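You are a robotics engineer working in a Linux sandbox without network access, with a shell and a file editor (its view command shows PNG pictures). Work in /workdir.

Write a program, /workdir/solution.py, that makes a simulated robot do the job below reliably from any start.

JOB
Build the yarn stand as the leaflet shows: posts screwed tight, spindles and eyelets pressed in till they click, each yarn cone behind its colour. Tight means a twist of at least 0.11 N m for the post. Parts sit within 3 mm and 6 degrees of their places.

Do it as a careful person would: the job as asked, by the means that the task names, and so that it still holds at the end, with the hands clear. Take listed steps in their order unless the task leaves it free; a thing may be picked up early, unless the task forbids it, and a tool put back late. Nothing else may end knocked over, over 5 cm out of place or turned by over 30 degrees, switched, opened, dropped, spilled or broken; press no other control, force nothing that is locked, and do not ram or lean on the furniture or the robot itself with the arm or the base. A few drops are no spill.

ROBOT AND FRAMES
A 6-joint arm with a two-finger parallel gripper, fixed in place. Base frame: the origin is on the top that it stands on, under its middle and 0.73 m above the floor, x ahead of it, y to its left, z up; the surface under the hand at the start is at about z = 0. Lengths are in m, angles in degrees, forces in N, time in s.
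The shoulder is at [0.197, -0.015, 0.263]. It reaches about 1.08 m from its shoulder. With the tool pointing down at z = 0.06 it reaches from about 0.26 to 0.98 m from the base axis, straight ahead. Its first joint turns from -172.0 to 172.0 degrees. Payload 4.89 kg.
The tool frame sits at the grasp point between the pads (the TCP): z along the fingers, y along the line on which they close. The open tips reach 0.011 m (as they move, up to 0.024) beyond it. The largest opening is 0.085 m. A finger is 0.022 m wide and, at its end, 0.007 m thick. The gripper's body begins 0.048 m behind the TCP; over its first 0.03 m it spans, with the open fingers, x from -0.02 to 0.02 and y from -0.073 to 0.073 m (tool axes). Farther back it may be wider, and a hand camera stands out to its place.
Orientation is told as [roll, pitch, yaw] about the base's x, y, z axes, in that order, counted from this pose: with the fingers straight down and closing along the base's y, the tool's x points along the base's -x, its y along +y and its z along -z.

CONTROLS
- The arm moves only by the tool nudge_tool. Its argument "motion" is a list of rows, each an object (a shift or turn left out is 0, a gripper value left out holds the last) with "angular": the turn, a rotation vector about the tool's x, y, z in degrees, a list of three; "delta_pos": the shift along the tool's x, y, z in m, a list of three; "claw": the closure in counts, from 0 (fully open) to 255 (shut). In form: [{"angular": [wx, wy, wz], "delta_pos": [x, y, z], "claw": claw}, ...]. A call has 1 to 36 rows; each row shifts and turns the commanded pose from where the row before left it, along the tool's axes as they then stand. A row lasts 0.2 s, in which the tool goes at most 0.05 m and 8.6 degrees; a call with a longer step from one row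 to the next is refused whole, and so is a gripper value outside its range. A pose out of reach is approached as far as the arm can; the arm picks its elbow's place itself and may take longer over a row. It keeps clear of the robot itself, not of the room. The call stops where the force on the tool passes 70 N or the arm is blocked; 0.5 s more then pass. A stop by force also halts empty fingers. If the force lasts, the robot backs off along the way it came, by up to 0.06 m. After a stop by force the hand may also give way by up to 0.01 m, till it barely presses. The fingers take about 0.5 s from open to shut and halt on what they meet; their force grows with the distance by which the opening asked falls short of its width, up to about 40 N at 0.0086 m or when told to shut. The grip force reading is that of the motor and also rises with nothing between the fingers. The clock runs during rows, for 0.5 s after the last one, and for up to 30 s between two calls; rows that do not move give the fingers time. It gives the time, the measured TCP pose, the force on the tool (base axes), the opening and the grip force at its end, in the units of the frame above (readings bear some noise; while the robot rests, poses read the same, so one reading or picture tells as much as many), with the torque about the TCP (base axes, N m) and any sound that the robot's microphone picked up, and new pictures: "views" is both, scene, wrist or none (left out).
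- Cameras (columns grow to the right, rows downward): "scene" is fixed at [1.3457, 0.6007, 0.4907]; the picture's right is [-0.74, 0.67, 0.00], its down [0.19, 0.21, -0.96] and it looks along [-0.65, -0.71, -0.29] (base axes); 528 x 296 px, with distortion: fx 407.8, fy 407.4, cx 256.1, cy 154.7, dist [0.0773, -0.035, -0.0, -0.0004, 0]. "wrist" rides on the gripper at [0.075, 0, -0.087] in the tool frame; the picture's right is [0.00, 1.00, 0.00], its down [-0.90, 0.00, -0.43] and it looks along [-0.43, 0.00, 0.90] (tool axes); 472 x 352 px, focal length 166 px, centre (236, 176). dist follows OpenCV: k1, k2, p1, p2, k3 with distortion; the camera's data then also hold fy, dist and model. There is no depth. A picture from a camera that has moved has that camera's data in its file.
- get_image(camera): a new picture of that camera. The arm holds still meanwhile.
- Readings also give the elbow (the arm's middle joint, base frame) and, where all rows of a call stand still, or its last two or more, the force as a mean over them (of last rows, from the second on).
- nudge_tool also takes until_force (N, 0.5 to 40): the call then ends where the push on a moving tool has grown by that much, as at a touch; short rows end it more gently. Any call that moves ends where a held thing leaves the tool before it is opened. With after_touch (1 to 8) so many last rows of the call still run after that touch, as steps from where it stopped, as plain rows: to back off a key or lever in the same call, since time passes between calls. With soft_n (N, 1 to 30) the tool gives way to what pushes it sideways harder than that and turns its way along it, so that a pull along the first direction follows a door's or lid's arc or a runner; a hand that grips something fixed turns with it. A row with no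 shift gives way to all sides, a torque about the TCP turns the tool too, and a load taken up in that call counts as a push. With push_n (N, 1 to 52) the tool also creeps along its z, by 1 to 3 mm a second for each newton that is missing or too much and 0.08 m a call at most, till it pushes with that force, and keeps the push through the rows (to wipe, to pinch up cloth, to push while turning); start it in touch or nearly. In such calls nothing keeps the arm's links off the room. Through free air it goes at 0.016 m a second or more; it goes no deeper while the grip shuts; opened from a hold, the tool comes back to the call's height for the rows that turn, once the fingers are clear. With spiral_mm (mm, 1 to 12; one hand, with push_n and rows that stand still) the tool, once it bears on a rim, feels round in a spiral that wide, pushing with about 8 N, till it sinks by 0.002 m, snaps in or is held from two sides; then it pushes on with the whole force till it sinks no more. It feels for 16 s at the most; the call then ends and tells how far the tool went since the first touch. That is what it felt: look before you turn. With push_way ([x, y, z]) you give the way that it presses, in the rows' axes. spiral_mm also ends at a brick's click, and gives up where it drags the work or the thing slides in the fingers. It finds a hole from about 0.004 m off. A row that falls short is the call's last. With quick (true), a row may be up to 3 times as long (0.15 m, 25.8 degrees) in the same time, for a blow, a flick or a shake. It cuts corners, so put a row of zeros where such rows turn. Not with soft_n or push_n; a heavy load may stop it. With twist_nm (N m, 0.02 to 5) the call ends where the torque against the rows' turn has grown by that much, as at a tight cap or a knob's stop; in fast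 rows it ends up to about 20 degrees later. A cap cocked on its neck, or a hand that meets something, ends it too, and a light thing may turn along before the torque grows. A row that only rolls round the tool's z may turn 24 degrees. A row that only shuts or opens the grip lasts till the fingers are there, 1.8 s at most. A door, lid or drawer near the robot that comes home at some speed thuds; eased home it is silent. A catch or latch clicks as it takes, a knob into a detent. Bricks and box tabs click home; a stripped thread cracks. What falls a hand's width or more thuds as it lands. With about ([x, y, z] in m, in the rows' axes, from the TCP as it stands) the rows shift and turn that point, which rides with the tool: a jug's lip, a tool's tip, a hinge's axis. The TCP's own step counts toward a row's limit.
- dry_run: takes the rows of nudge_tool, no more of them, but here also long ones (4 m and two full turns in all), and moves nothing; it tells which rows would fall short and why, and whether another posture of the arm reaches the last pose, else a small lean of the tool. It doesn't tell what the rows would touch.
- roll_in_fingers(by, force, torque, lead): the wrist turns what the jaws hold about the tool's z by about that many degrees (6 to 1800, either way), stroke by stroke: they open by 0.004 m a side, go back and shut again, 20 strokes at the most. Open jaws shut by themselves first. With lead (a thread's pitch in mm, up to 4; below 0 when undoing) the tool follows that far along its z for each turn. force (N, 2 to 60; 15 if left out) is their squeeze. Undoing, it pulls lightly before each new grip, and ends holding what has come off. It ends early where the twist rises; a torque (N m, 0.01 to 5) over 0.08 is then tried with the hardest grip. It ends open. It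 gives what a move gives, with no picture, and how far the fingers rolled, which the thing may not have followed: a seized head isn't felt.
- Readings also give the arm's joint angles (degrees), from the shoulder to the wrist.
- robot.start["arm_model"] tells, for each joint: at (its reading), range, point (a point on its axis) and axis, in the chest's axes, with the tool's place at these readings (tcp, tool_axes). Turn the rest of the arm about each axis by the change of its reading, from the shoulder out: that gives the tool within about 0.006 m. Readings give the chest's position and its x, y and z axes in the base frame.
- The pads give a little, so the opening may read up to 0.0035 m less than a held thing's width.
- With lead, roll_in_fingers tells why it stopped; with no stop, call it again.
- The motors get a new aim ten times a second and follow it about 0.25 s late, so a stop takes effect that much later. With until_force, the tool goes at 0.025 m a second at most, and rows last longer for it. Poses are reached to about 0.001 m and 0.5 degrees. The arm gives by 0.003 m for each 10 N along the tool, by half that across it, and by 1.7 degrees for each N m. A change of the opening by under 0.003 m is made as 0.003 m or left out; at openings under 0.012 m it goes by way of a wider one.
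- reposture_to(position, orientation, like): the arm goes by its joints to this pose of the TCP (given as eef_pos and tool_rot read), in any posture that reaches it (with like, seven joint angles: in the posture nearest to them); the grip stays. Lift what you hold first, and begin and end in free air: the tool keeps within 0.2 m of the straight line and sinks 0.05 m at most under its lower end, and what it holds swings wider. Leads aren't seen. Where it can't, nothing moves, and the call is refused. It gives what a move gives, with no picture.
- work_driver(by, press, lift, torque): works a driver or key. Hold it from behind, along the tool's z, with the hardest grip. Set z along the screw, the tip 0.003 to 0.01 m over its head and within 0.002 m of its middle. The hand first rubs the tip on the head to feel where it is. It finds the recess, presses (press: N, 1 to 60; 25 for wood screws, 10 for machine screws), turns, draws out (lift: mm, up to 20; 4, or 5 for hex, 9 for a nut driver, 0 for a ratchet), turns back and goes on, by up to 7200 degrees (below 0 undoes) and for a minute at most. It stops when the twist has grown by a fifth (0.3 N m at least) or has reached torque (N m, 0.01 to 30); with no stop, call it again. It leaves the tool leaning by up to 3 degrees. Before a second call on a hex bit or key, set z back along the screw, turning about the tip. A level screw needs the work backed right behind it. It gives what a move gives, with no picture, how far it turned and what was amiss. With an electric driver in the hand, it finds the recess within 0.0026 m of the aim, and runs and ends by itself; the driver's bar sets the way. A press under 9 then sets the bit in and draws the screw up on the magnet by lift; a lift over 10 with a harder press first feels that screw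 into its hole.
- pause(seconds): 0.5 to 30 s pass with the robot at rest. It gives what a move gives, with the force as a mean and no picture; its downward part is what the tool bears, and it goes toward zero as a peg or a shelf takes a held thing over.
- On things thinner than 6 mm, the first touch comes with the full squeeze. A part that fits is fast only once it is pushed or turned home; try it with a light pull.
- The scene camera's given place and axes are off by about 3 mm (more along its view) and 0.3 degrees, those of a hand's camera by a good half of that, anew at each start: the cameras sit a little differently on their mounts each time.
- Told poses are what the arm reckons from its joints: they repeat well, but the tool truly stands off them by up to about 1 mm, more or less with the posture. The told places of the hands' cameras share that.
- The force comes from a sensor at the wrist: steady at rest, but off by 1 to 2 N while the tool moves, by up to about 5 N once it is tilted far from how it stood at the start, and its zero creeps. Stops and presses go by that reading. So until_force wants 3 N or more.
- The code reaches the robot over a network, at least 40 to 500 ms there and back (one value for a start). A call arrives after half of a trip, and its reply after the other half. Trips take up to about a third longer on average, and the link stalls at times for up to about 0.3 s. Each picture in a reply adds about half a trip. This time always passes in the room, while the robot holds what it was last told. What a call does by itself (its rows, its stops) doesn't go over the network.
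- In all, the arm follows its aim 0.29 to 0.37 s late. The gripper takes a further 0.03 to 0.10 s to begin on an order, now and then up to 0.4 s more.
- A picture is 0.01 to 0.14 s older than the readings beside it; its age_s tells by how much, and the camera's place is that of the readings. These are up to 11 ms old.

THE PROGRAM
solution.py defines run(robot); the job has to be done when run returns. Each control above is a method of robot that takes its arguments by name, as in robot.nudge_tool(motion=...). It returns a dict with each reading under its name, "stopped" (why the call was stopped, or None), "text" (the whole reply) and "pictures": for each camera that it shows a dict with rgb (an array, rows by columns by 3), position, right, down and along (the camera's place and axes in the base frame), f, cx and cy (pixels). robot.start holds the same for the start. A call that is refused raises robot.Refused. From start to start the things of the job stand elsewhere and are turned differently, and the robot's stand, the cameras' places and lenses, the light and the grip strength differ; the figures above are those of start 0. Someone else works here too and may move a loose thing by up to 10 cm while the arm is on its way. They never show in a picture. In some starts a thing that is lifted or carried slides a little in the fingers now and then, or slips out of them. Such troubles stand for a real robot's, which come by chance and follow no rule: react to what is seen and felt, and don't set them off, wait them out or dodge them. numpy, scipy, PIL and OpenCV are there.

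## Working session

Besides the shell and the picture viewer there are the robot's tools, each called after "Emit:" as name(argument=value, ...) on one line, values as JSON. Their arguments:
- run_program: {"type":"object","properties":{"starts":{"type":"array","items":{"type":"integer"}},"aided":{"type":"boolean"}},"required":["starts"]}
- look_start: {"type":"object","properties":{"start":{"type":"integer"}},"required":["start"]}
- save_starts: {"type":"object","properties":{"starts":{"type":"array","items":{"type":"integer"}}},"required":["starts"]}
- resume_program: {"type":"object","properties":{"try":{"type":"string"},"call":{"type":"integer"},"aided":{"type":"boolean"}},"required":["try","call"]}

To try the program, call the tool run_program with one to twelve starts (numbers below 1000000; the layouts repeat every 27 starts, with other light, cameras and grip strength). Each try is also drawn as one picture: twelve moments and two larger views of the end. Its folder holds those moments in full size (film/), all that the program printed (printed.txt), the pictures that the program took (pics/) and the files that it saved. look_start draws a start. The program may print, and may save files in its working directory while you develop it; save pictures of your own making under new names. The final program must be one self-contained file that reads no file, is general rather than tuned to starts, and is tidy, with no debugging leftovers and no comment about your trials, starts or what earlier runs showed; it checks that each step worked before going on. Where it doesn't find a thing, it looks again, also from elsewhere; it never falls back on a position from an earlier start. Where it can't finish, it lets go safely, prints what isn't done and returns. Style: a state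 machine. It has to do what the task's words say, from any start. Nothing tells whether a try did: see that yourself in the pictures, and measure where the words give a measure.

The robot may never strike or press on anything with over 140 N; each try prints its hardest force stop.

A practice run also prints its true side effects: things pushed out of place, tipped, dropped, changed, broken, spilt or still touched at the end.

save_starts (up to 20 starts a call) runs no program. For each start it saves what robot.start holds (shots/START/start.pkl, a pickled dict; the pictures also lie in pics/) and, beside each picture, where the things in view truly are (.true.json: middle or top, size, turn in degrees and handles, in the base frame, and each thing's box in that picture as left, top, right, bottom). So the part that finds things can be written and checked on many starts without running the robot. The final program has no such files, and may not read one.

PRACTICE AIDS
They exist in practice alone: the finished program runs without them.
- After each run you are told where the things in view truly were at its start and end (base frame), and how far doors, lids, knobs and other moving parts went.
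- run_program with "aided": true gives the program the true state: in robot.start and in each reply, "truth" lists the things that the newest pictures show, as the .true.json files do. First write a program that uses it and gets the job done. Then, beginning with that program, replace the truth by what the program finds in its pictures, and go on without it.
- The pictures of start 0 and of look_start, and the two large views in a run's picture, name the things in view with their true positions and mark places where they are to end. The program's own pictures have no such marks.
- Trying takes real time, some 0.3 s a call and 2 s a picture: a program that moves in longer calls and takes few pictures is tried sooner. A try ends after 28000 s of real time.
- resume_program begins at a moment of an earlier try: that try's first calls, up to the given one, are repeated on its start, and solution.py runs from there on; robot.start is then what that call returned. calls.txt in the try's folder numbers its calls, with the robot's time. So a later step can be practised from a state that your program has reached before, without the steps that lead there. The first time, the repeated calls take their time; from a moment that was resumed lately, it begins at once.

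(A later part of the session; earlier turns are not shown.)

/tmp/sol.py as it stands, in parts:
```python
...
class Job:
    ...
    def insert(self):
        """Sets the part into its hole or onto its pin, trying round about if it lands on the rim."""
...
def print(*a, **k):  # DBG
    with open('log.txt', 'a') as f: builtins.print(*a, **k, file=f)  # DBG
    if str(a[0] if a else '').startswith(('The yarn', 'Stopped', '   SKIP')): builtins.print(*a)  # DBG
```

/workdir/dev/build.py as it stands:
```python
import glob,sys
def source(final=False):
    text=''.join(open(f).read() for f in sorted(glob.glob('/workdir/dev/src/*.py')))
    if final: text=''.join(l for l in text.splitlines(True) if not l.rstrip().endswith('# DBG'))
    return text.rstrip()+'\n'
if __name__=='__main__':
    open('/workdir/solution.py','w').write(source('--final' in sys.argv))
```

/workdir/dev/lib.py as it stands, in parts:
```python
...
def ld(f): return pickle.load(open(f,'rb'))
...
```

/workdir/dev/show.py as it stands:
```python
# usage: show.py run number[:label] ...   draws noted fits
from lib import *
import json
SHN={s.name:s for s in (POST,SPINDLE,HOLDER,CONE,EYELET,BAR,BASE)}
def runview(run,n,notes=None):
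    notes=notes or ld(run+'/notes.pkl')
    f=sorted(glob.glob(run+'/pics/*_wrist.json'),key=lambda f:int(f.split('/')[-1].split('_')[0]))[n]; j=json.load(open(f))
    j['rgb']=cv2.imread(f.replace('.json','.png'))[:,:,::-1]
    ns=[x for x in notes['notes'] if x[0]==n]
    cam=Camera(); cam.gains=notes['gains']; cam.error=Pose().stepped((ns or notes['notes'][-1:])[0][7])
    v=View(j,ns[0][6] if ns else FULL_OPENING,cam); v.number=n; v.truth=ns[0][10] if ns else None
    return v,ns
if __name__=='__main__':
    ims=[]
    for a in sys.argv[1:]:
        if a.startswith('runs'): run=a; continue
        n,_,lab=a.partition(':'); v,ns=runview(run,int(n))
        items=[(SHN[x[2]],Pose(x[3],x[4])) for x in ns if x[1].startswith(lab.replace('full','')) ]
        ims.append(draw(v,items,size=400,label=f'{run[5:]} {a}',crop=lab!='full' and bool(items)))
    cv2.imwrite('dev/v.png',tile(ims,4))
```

```bash
cd /workdir; python dev/show.py runs/033_start61 94:full 97:full 98:full 99:full 106:full 130:full 2>&1 | tail -3; python - <<'E'
import sys; sys.path.insert(0,'dev')
from lib import *
N=ld('runs/033_start61/notes.pkl')['notes']
for x in N:
    if x[2]=='base' and (x[0] in (88,92,93,94,97,98,99,100,101,102,105,106,130,160,190)): print(x[0],x[1],'q%.2f'%x[5],x[3][:2]*1000,'yaw %.2f'%np.degrees(np.arctan2(x[4][1,0],x[4][0,0])),'prior',x[8][:2]*1000,'%.2f'%np.degrees(np.arctan2(x[9][1,0],x[9][0,0])))
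E
```

```text
88 base q0.81 [ 589.6553 -280.8538] yaw 0.54 prior [ 590.7793 -280.859 ] 0.54
92 base q0.66 [ 589.5805 -281.4558] yaw 0.60 prior [ 589.6553 -280.8538] 0.54
93 base q0.75 [ 589.4974 -281.4151] yaw 0.68 prior [ 589.5805 -281.4558] 0.60
94 base q0.83 [ 589.5995 -281.0128] yaw 0.53 prior [ 589.4974 -281.4151] 0.68
97 base q0.74 [ 589.6374 -281.2217] yaw 0.54 prior [ 589.5995 -281.0128] 0.53
98 base q0.65 [ 588.0328 -277.4783] yaw -1.13 prior [ 589.6374 -281.2217] 0.54
99 base q0.64 [ 587.4511 -276.396 ] yaw -1.71 prior [ 588.0328 -277.4783] -1.13
100 base q0.59 [ 587.3916 -275.8551] yaw -1.98 prior [ 587.4511 -276.396 ] -1.71
101 base q0.61 [ 587.2777 -276.0999] yaw -1.88 prior [ 587.4511 -276.396 ] -1.71
102 base q0.57 [ 587.9993 -276.4184] yaw -1.64 prior [ 587.4511 -276.396 ] -1.71
105 base q0.64 [ 587.7487 -276.712 ] yaw -1.68 prior [ 587.4511 -276.396 ] -1.71
106 base q0.56 [ 587.4793 -276.5162] yaw -1.62 prior [ 587.7487 -276.712 ] -1.68
130 base q0.51 [ 587.8781 -276.8037] yaw -1.64 prior [ 587.7487 -276.712 ] -1.68
160 base q0.56 [ 588.8112 -277.0598] yaw -1.67 prior [ 587.7487 -276.712 ] -1.68
190 base q0.55 [ 588.8523 -277.417 ] yaw -1.64 prior [ 587.7487 -276.712 ] -1.68
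```

View /workdir/dev/v.png

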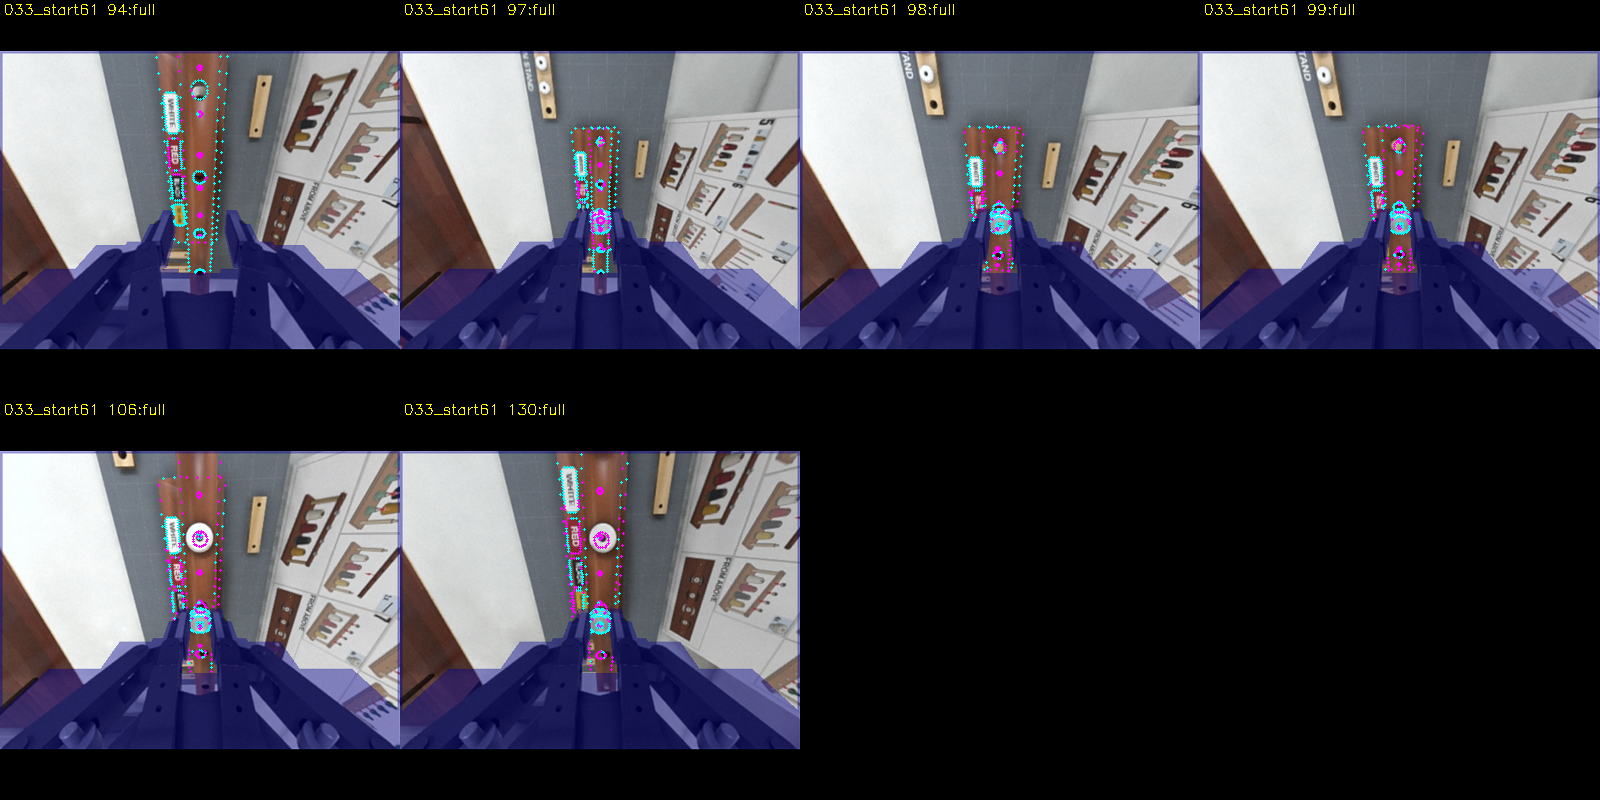

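```bash
cd /workdir; n=$(grep -n "FIND eyelet at -105" runs/033_start62/log.txt | head -1 | cut -d: -f1); tail -n +$n runs/033_start62/log.txt | grep -vE "route" | cut -c1-140 | head -60;  tail -n +$n runs/033_start62/log.txt | grep -E "^ *[0-9]+\.[0-9] |TROUBLE|gripped|grasp value" | head -50 | cut -c1-120
```

```text
 967.5 FIND eyelet at -105 mm from the middle of the base
   grasp value 0.0227 tilt 0 op 0.042 roll 138 span 0.791
   #119 refit eyelet q 0.61 [-0.86  0.24  0.06  0.    0.    0.  ]  
 973.5 TAKE 
   #120 refit eyelet q 0.76 [-0.34 -0.12  0.02  0.    0.    0.  ]  
   grasp miss [ 0.14 -0.52  1.27]
   gripped 0.0205 of 0.0220 41.9 [-0.22 -0.29  0.83] [0.04 0.01 0.01]
 981.6 CARRY 
   placing value 0.0078
   in hand 0.50 0.50 0.52 0
   #121 hand eyelet q 0.50 [-0.06  0.07 -0.08  0.    0.01 -0.  ]  
   #121 base base q 0.49 [ 1.51 -0.44  0.   -0.   -0.   -0.17]  
   #121 built in guide bar q 0.73 [-0.46  0.57  0.02  0.   -0.    0.08]  
 986.7 INSERT 
   in hand 0.68 0.68 0.69 0
   #122 hand eyelet q 0.68 [-0.    0.    0.03  0.    0.01 -0.  ]  
   #122 base base q 0.41 [ 1.88  0.95  0.    0.   -0.    0.79]  
   #122 spot base base q 0.60 [0. 0. 0. 0. 0. 0.]  
   #122 built in guide bar q 0.24 [ 0.09  0.61  0.01  0.   -0.01 -0.33]  
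   in hand 0.67 0.68 0.68 0
   #123 hand eyelet q 0.67 [ 0.02 -0.    0.06  0.    0.01 -0.  ]  
   #123 base base q 0.54 [ 0.01 -0.17  0.    0.    0.   -0.21]  
   #123 built in guide bar q 0.26 [-0.29  0.55 -0.02  0.    0.01 -0.06]  
   line up [0.04 0.04]   line up [ 0.04 -0.06]   line up [ 0.04 -0.06]
   probe [0. 0.] height 9.4 miss [0.04 0.04] [ 0.3 -0.1  1.4]
   probe [0. 0.] height 9.4 miss [0.04 0.24] [ 0.6 -0.2  1.5]
   in hand 0.66 0.67 0.68 0
   #124 hand eyelet q 0.66 [ 0.05 -0.01  0.09  0.    0.   -0.  ]  
   #124 base base q 0.51 [-0.24 -0.36  0.    0.    0.   -0.18]  
   #124 built in guide bar q 0.22 [-0.23  0.97 -0.    0.    0.    0.05]  
   line up [-0.14 -0.07]   line up [-0.34  0.13]   line up [-0.24  0.03]
   probe [0. 0.] height 9.3 miss [-0.04  0.13] [-0.3 -0.8  1.4]
   probe [0. 0.] height 9.3 miss [-0.04  0.03] [-0.1 -0.7  1.8]
   in hand 0.68 0.68 0.68 0
   #125 hand eyelet q 0.68 [ 0.04 -0.04  0.08  0.    0.01  0.  ]  
   #125 base base q 0.54 [-0.06 -0.36  0.    0.    0.   -0.25]  
   #125 built in guide bar q 0.25 [ 0.5   0.9   0.02  0.   -0.01  0.04]  
   line up [-0.14 -0.39]   line up [-0.24 -0.39]   line up [0.36 0.91]
   probe [1.1 0. ] height 9.2 miss [-0.84  0.91] [-0.1 -1.3  0.6]
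   probe [1.1 0. ] height 9.2 miss [-0.84  1.11] [ 0.3 -1.6  0.7]
   in hand 0.66 0.67 0.68 0
   #126 hand eyelet q 0.66 [ 0.04 -0.03  0.06  0.    0.02  0.  ]  
   #126 base base q 0.54 [-0.17 -0.31  0.    0.    0.   -0.3 ]  
   #126 built in guide bar q 0.25 [-0.49  0.59 -0.05  0.    0.01 -0.15]  
   line up [-0.45 -0.08]   line up [0.35 0.22]   line up [0.25 0.12]
   probe [-1.1  0. ] height 9.3 miss [1.65 0.32] [ 0.4 -0.2  1.2]
   probe [-1.1  0. ] height 9.3 miss [1.65 0.12] [ 0.8 -0.5  0.8]
   in hand 0.67 0.68 0.68 0
   #127 hand eyelet q 0.67 [ 0.03 -0.01  0.08  0.   -0.    0.  ]  
   #127 base base q 0.53 [-0.26 -0.4   0.    0.    0.   -0.2 ]  
   #127 built in guide bar q 0.25 [-0.32  0.37 -0.05 -0.    0.01  0.07]  
   line up [ 0.4  -0.42]   line up [0.1  0.58]   line up [-0.9  -0.72]
   probe [0.55 0.95] height 9.4 miss [-1.35 -1.57] [-0.2 -0.9  1. ]
   probe [0.55 0.95] height 9.4 miss [-1.35 -1.47] [-0.1 -1.   1.1]
   in hand 0.66 0.68 0.67 0
   #128 hand eyelet q 0.66 [ 0.03 -0.03  0.07  0.    0.01 -0.  ]  
   #128 base base q 0.54 [-0.32 -0.46  0.    0.    0.   -0.25]  
   #128 built in guide bar q 0.21 [-0.09  0.49 -0.01  0.   -0.   -0.16]  
   line up [-0.2   0.06]   line up [-0.3   0.06]   line up [-0.1  -0.04]
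   probe [-0.55 -0.95] height 9.6 miss [0.35 1.01] [ 0.4 -0.5  1.6]
 967.5 FIND eyelet at -105 mm from the middle of the base
   grasp value 0.0227 tilt 0 op 0.042 roll 138 span 0.791
 973.5 TAKE 
   gripped 0.0205 of 0.0220 41.9 [-0.22 -0.29  0.83] [0.04 0.01 0.01]
 981.6 CARRY 
 986.7 INSERT 
   TROUBLE the eyelet does not go in
1240.8 RETRY 
1255.4 FIND eyelet at -105 mm from the middle of the base
   grasp value 0.0228 tilt 0 op 0.042 roll 138 span 0.791
1257.2 TAKE 
   gripped 0.0205 of 0.0220 41.3 [-0.54 -1.62  1.09] [ 0.06 -0.04  0.03]
1265.8 CARRY 
1271.3 INSERT 
   TROUBLE the eyelet does not go in
1522.6 RETRY 
1536.4 FIND eyelet at -105 mm from the middle of the base
   grasp value 0.0228 tilt 0 op 0.042 roll 138 span 0.791
   grasp value 0.0228 tilt 0 op 0.042 roll 138 span 0.791
1538.4 TAKE 
   gripped 0.0000 of 0.0220 33.4 [-0.07  0.35  0.72] [-0.03 -0.01  0.03]
   TROUBLE the fingers did not close on the eyelet
1547.8 RETRY 
1547.8 FIND eyelet at -105 mm from the middle of the base
   grasp value 0.0227 tilt 0 op 0.042 roll 48 span 0.791
1666.9 TAKE 
   gripped 0.0205 of 0.0220 42.0 [1.01 0.49 1.13] [-0.02 -0.09  0.02]
1676.4 CARRY 
1682.0 INSERT 
   TROUBLE the eyelet does not go in
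1929.6 RETRY 
1943.8 FIND eyelet at -105 mm from the middle of the base
   grasp value 0.0228 tilt 0 op 0.042 roll 48 span 0.791
   grasp value 0.0228 tilt 0 op 0.042 roll 48 span 0.791
   grasp value 0.0227 tilt 0 op 0.042 roll 48 span 0.791
1948.3 TAKE 
   gripped 0.0205 of 0.0220 41.8 [ 0.55 -0.51  2.  ] [0.07 0.1  0.03]
1957.0 CARRY 
1962.9 INSERT 
   TROUBLE the eyelet does not go in
2211.5 RETRY 
2226.7 FIND eyelet at -105 mm from the middle of the base
   grasp value 0.0226 tilt 0 op 0.042 roll 48 span 0.792
2228.3 TAKE 
   gripped 0.0205 of 0.0220 41.6 [0.57 0.2  0.73] [-0.02  0.1   0.03]
2236.6 CARRY 
2242.3 INSERT 
   TROUBLE the eyelet does not go in
2490.1 RETRY 
2504.4 FIND eyelet at -105 mm from the middle of the base
```

```bash
cd /workdir; n=$(grep -n "FIND white" runs/033_start85/log.txt | head -1 | cut -d: -f1); tail -n +$n runs/033_start85/log.txt | grep -vE "route|examine yarn" | cut -c1-150 | head -75; echo ======; grep -n -B14 -A14 "did not close on the eyelet" runs/033_start58/log.txt | grep -v route | cut -c1-150; grep -c "spot base" runs/0[23]*/log.txt | grep -v ":[01]$"
```

```text
 661.9 FIND white yarn cone at +105 mm from the middle of the base
   grasp value 0.0148 tilt 14 op 0.060 roll -26 span 0.803
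   grasp value 0.0148 tilt 14 op 0.060 roll -26 span 0.803
   #76 refit yarn cone q 0.63 [ 1.47 -0.97 -0.05  0.    0.    0.  ]  
 668.4 TAKE 
   #77 refit yarn cone q 0.73 [-0.08  0.28 -0.23  0.    0.    0.  ]  
   grasp miss [ 0.59 -0.47  1.3 ]
   gripped 0.0421 of 0.0405 30.6 [-1.07  1.1   2.33] [-0.14 -0.11  0.  ]
 677.3 CARRY 
   placing value 0.0236
   in hand 0.62 0.67 0.67 0
   #78 hand yarn cone q 0.62 [-0.12 -0.26 -0.64 -0.05 -0.17  0.  ]  
   #78 base base q 0.80 [-1.46  0.16  0.    0.   -0.   -0.08]  
 682.5 INSERT 
   in hand 0.62 0.68 0.68 0.05
   #79 hand yarn cone q 0.68 [ 0.2  -0.22 -1.45 -0.06 -0.08 -0.  ]  
   #79 base base q 0.81 [-0.39 -0.26  0.    0.   -0.    0.01]  
   line up [0.29 0.16]   line up [0.29 0.16]   line up [-0.71 -0.14]
   probe [0. 0.] height 53.0 miss [-1.35  0.58] [-0.6  0.7 -0.3]
 691.6 LOWER 
   lowered height 0.9 [-0.3  0.7  0.8] [-0.13 -0.1   0.  ]
 696.2 CHECK 
   #80 base base q 0.81 [ 0.35 -0.08  0.    0.   -0.    0.04]  
   #80 check yarn cone q 0.76 [ 0.52 -0.13  0.67 -0.12 -0.26  0.  ]  
 699.0 NEXT_STEP 
 699.0 FIND red yarn cone at +35 mm from the middle of the base
   grasp value 0.0216 tilt 0 op 0.060 roll 20 span 0.781
   grasp value 0.0216 tilt 0 op 0.060 roll 20 span 0.781
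   #81 refit yarn cone q 0.81 [ 1.2  -0.35 -0.2   0.    0.    0.  ]  
 704.0 TAKE 
   #82 refit yarn cone q 0.80 [-0.06  0.03 -0.29  0.    0.    0.  ]  
   grasp miss [ 0.45 -0.42  1.07]
   gripped 0.0416 of 0.0405 30.4 [-0.85  0.64  2.59] [-0.07 -0.04 -0.01]
 712.1 CARRY 
   placing value 0.0237
   in hand 0.81 0.00 0.00 0
   #83 hand yarn cone q 0.81 [ 0.81 -0.09  0.08  0.01 -0.41  0.  ]  
   #83 base base q 0.80 [ 1.3   0.09 -0.    0.    0.   -0.05]  
 717.0 INSERT 
   in hand 0.73 0.74 0.74 0
   #84 hand yarn cone q 0.73 [ 0.82  0.02  0.11  0.07 -0.43 -0.  ]  
   #84 base base q 0.82 [ 0.39  0.21 -0.   -0.    0.   -0.03]  
   line up [-1.08 -0.68]   line up [ 0.12 -0.08]   line up [-0.  -0.2]
   probe [0. 0.] height 53.9 miss [ 0.2 -0.2] [-0.2  0.1  0.2]
 726.0 LOWER 
   lowered height 0.2 [-0.1  0.2  0.7] [-0.05 -0.03  0.01]
 730.5 CHECK 
   #85 base base q 0.84 [-1.46 -0.39 -0.   -0.   -0.   -0.01]  
   #85 check yarn cone q 0.85 [ 0.86  0.15 -0.22 -0.03 -0.47 -0.  ]  
 733.3 NEXT_STEP 
 733.3 FIND black yarn cone at -35 mm from the middle of the base
   grasp value 0.0226 tilt 0 op 0.060 roll -16 span 0.779
   grasp value 0.0226 tilt 0 op 0.060 roll -16 span 0.779
   #86 refit yarn cone q 0.78 [ 1.27 -0.33 -0.25  0.    0.    0.  ]  
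 738.0 TAKE 
   #87 refit yarn cone q 0.84 [ 0.25  0.11 -0.33  0.    0.    0.  ]  
   grasp miss [-0.17  0.05  0.77]
   gripped 0.0412 of 0.0405 23.0 [-0.36  0.35  0.53] [-0.01 -0.02  0.  ]
 746.9 CARRY 
   placing value 0.0228
   in hand 0.80 0.00 0.00 0
   #88 hand yarn cone q 0.80 [ 0.74 -0.11 -0.04  0.01 -0.36 -0.  ]  
   #88 base base q 0.80 [ 1.39  0.05  0.   -0.    0.   -0.03]  
 752.4 INSERT 
   in hand 0.81 0.00 0.00 0
   #89 hand yarn cone q 0.81 [ 0.78 -0.11  0.03  0.01 -0.4   0.  ]  
   #89 base base q 0.84 [-0.13  0.17  0.    0.    0.   -0.02]  
   line up [ 0.47 -0.64]   line up [0.17 0.26]   line up [-0.73 -0.44]
   probe [0. 0.] height 53.2 miss [-0.43 -0.14] [-0.4 -0.1 -0.1]
 761.2 LOWER 
   lowered height -0.1 [-0.1 -0.2  1.1] [ 0.   -0.03  0.01]
 765.9 CHECK 
   #90 base base q 0.88 [ 0.32 -0.21  0.    0.   -0.    0.06]  
   #90 check yarn cone q 0.84 [-0.53  0.69 -0.69 -0.01 -0.71  0.  ]  
 768.7 NEXT_STEP 
======
629- 809.3 CHECK 
630-   #111 base base q 0.69 [ 0.01 -0.14  0.   -0.   -0.   -0.02]  
631-   #111 check eyelet q 0.68 [-0.03 -0.46 -0.25  0.14  0.16  0.  ]  
632- 812.3 NEXT_STEP 
633- 812.3 FIND eyelet at -105 mm from the middle of the base
634-   grasp value -0.0071 tilt 24 op 0.042 roll -35 span 0.809
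637-   #112 refit eyelet q 0.78 [-0.9  -0.07 -0.06  0.    0.    0.  ]  
638- 819.2 TAKE 
639-   #113 refit eyelet q 0.67 [-0.06  0.03 -0.03  0.    0.    0.  ]  
640-   grasp miss [-0.72 -0.37  0.03]
641-   ! 823.5 None stopped in row 1: the force on the tool passed its limit at 70 N (the readings are from after the stop); the commanded pose is now
642-   gripped 0.0000 of 0.0220 33.6 [-0.16  0.46 -0.21] [-0.02 -0.08 -0.05]
643:   TROUBLE the fingers did not close on the eyelet
644- 827.1 RETRY 
645- 827.1 FIND eyelet at -105 mm from the middle of the base
652-   found eyelet 0.67(0.867 -0.598) 0.52(0.781 -0.504) 0.39(0.832 -0.568) 0.38(0.805 -0.542) 0.36(0.846 -0.583) 0.00(0.452 -0.642)X
653-   grasp value -0.0073 tilt 24 op 0.042 roll 145 span 0.811
656-   #120 refit eyelet q 0.74 [-0.55 -0.33 -0.01  0.    0.    0.  ]  
657- 857.3 TAKE 
runs/033_start62/log.txt:2
```

```bash
cd /workdir; n=$(grep -n "FIND yellow" runs/033_start85/log.txt | head -1 | cut -d: -f1); tail -n +$n runs/033_start85/log.txt | grep -vE "route|examine yarn|line up|in hand|base base" | cut -c1-150 | head -90; ls runs/033_start85/film
```

```text
 768.7 FIND yellow yarn cone at -105 mm from the middle of the base
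   grasp value 0.0151 tilt 14 op 0.060 roll 11 span 0.806
   grasp value 0.0151 tilt 14 op 0.060 roll 11 span 0.806
   #91 refit yarn cone q 0.72 [ 1.09 -0.62 -0.19  0.    0.    0.  ]  
 774.2 TAKE 
   #92 refit yarn cone q 0.75 [ 0.4   0.23 -0.22  0.    0.    0.  ]  
   grasp miss [-1.12  0.16 -0.41]
   gripped 0.0423 of 0.0405 38.4 [-0.01  1.35 -0.72] [-0.2  -0.03 -0.02]
 782.9 CARRY 
   placing value 0.0212
   ! 785.8 thud stopped in row 7: the held thing left the tool; the commanded pose is now the measured one
   TROUBLE the yarn cone slipped out of the fingers
 785.8 RETRY 
 785.8 FIND yellow yarn cone at -105 mm from the middle of the base
   found yarn cone 0.70(0.770 -0.641) 0.25(0.723 -0.454) 0.24(0.460 -0.346) 0.23(0.524 -0.223) 0.22(0.536 -0.445) 0.22(0.398 -0.212)
   grasp value 0.0179 tilt 14 op 0.060 roll 159 span 0.788
   grasp value 0.0179 tilt 14 op 0.060 roll 159 span 0.788
   #99 refit yarn cone q 0.69 [0.48 0.61 0.04 0.   0.   0.  ]  
 815.8 TAKE 
   #100 refit yarn cone q 0.81 [-0.27  0.45 -0.18  0.    0.    0.  ]  
   grasp miss [-0.38  0.41  0.4 ]
   gripped 0.0421 of 0.0405 30.6 [-0.59  1.4  -0.02] [-0.15 -0.08 -0.02]
 823.9 CARRY 
   placing value 0.0203
   #101 hand yarn cone q 0.81 [-0.16  0.04 -0.16  0.02 -0.23  0.  ]  
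 832.8 INSERT 
   #102 hand yarn cone q 0.78 [-0.13  0.05 -0.16  0.03 -0.25 -0.  ]  
   probe [0. 0.] height 52.0 miss [0.35 1.14] [-0.7 -0.4  0.5]
 841.9 LOWER 
   lowered height -0.3 [-0.5 -1.   1.4] [ 0.11 -0.07 -0.01]
 846.4 CHECK 
   #103 check yarn cone q 0.76 [ 0.7  -1.3   2.43  0.11 -0.34  0.  ]  
   #104 check yarn cone q 0.69 [-0.17 -1.15  0.58  0.03 -0.06 -0.  ]  
 853.3 NEXT_STEP 
 857.3 CHECK 
   #106 check yarn cone q 0.12 [-0.51 -0.34 -0.04  1.18 -0.56 -0.  ]  
   #107 check yarn cone q 0.10 [-0.68 -0.44  1.64  0.56 -1.02  0.  ]  
   #108 check yarn cone q 0.11 [-1.02  0.1  -0.07  0.33 -1.11 -0.  ]  
   TROUBLE the yarn cone is not at its place
 867.0 RETRY 
 867.0 FIND white yarn cone at +105 mm from the middle of the base
   found yarn cone 0.24(0.535 -0.376) 0.23(0.535 -0.445)X 0.23(0.419 -0.336) 0.23(0.494 -0.336) 0.23(0.524 -0.224) 0.21(0.397 -0.212)
   leads 0.47(0.539 -0.622) 0.44(0.623 -0.553) 0.42(0.599 -0.499) 0.30(0.578 -0.568) 0.22(0.662 -0.607) 0.19(0.737 -0.631)
   examined 0.28 0.33 0.21 lean 97 [ 501.19 -611.01   26.54]
   examined 0.20 0.23 0.20 lean 85 [ 610.48 -534.74   61.48]
   examined 0.35 0.23 0.37 lean 114 [ 602.04 -480.13   64.27]
   examined 0.24 0.18 0.13 lean 121 [ 545.03 -593.29   54.79]
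   found yarn cone 0.33(0.415 -0.339) 0.32(0.462 -0.368)X 0.29(0.637 -0.481) 0.27(0.811 -0.533) 0.24(0.680 -0.526) 0.24(0.607 -0.605)
   leads 0.55(0.869 -0.547) 0.42(0.230 -0.367) 0.40(0.236 -0.418)
   examined 0.29 0.23 0.29 lean 64 [ 844.98 -562.57   58.11]
   examined 0.22 0.15 0.21 lean 76 [ 231.88 -374.93   33.63]
   examined 0.15 0.31 0.28 lean 95 [ 233.82 -414.58   24.8 ]
   found yarn cone 0.37(0.790 -0.574) 0.36(0.480 -0.392) 0.34(0.467 -0.615) 0.33(0.426 -0.349) 0.30(0.529 -0.379) 0.26(0.564 -0.455)X
   leads 0.56(0.845 -0.571) 0.51(0.350 -0.136) 0.50(0.161 0.047) 0.45(0.434 -0.151) 0.44(0.224 0.008) 0.37(0.566 -0.190)
   examined 0.31 0.30 0.26 lean 97 [ 851.15 -558.25   40.14]
   examined 0.17 0.20 0.19 lean 105 [ 341.76 -124.92   31.53]
   examined 0.35 0.35 0.35 lean 124 [175.7   45.43  43.75]
   examined 0.22 0.07 0.23 lean 92 [ 469.3  -172.38   29.29]
   TROUBLE no white yarn cone was found within reach
1266.5 RETRY 
1266.5 FIND white yarn cone at +105 mm from the middle of the base
   found yarn cone 0.28(0.620 -0.477) 0.24(0.536 -0.444)X 0.23(0.494 -0.336) 0.23(0.524 -0.223) 0.22(0.420 -0.336) 0.21(0.403 -0.206)
   leads 0.25(0.722 -0.610) 0.24(0.626 -0.553) 0.21(0.542 -0.631) 0.21(0.665 -0.607) 0.18(0.587 -0.496) 0.16(0.542 -0.547)
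   examined 0.22 0.13 lean 80 [ 736.08 -570.56   40.  ]
   examined 0.26 0.28 0.28 lean 68 [ 621.59 -518.6    70.61]
   examined 0.32 0.21 0.11 lean 64 [ 505.19 -643.89   76.95]
   examined 0.22 0.20 0.14 lean 79 [ 622.59 -646.82   39.57]
   found yarn cone 0.35(0.415 -0.339) 0.32(0.463 -0.369)X 0.28(0.638 -0.481) 0.26(0.808 -0.530) 0.24(0.498 -0.589) 0.23(0.610 -0.603)
   leads 0.51(0.473 -0.592) 0.48(0.998 -0.862) 0.43(0.650 -0.457) 0.28(0.875 -0.538) 0.20(0.236 -0.421) 0.20(0.230 -0.370)
   examined 0.36 0.19 0.29 lean 87 [ 429.69 -591.37   32.56]
   examined  lean 96 [ 997.64 -862.22   21.45]
   examined 0.28 0.37 0.24 lean 110 [ 610.32 -467.33   59.53]
   examined 0.33 0.36 0.38 lean 105 [ 857.41 -560.67   31.74]
   found yarn cone 0.40(0.532 -0.374) 0.40(0.790 -0.575) 0.39(0.482 -0.406)X 0.33(0.467 -0.615) 0.30(0.447 -0.370)X 0.29(0.391 -0.235)
   leads 0.46(0.074 -0.430) 0.44(0.224 0.008) 0.38(0.404 -0.139) 0.29(0.839 -0.574) 0.26(0.350 -0.136) 0.23(0.446 -0.598)
   examined 0.11 0.16 0.20 lean 74 [ 122.29 -473.73   46.84]
   examined 0.22 0.19 0.18 lean 89 [184.06  32.81  25.02]
   examined 0.19 0.19 0.24 lean 91 [ 384.55 -106.58   31.06]
   examined 0.31 0.30 0.16 lean 70 [ 873.44 -553.43   37.29]
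   TROUBLE no white yarn cone was found within reach
1674.3 RETRY 
1674.3 FIND white yarn cone at +105 mm from the middle of the base
   found yarn cone 0.23(0.508 -0.317) 0.22(0.524 -0.223) 0.22(0.420 -0.337) 0.22(0.535 -0.445)X 0.22(0.799 -0.525) 0.21(0.402 -0.206)
   leads 0.19(0.599 -0.499) 0.18(0.599 -0.550) 0.16(0.656 -0.598) 0.14(0.536 -0.550) 0.13(0.731 -0.619) 0.12(0.578 -0.592)
   examined 0.24 0.24 0.25 lean 127 [ 598.32 -482.24   71.74]
   examined 0.25 0.24 0.25 lean 102 [ 630.57 -517.83   62.98]
   examined 0.18 0.14 0.13 lean 96 [ 617.75 -632.91   33.08]
   examined 0.03 0.19 0.20 lean 19 [ 571.37 -583.68   56.25]
   found yarn cone 0.32(0.415 -0.339) 0.31(0.462 -0.368)X 0.30(0.493 -0.603) 0.28(0.638 -0.481) 0.27(0.809 -0.532) 0.25(0.658 -0.548)X
   leads 0.51(0.500 -0.631) 0.20(0.236 -0.418) 0.20(0.449 -0.574) 0.13(0.878 -0.541) 0.12(0.839 -0.601)
00_0s.png
01_79s.png
02_133s.png
03_219s.png
04_346s.png
05_549s.png
06_886s.png
07_1107s.png
08_1399s.png
09_1734s.png
10_2143s.png
11_2533s.png
```

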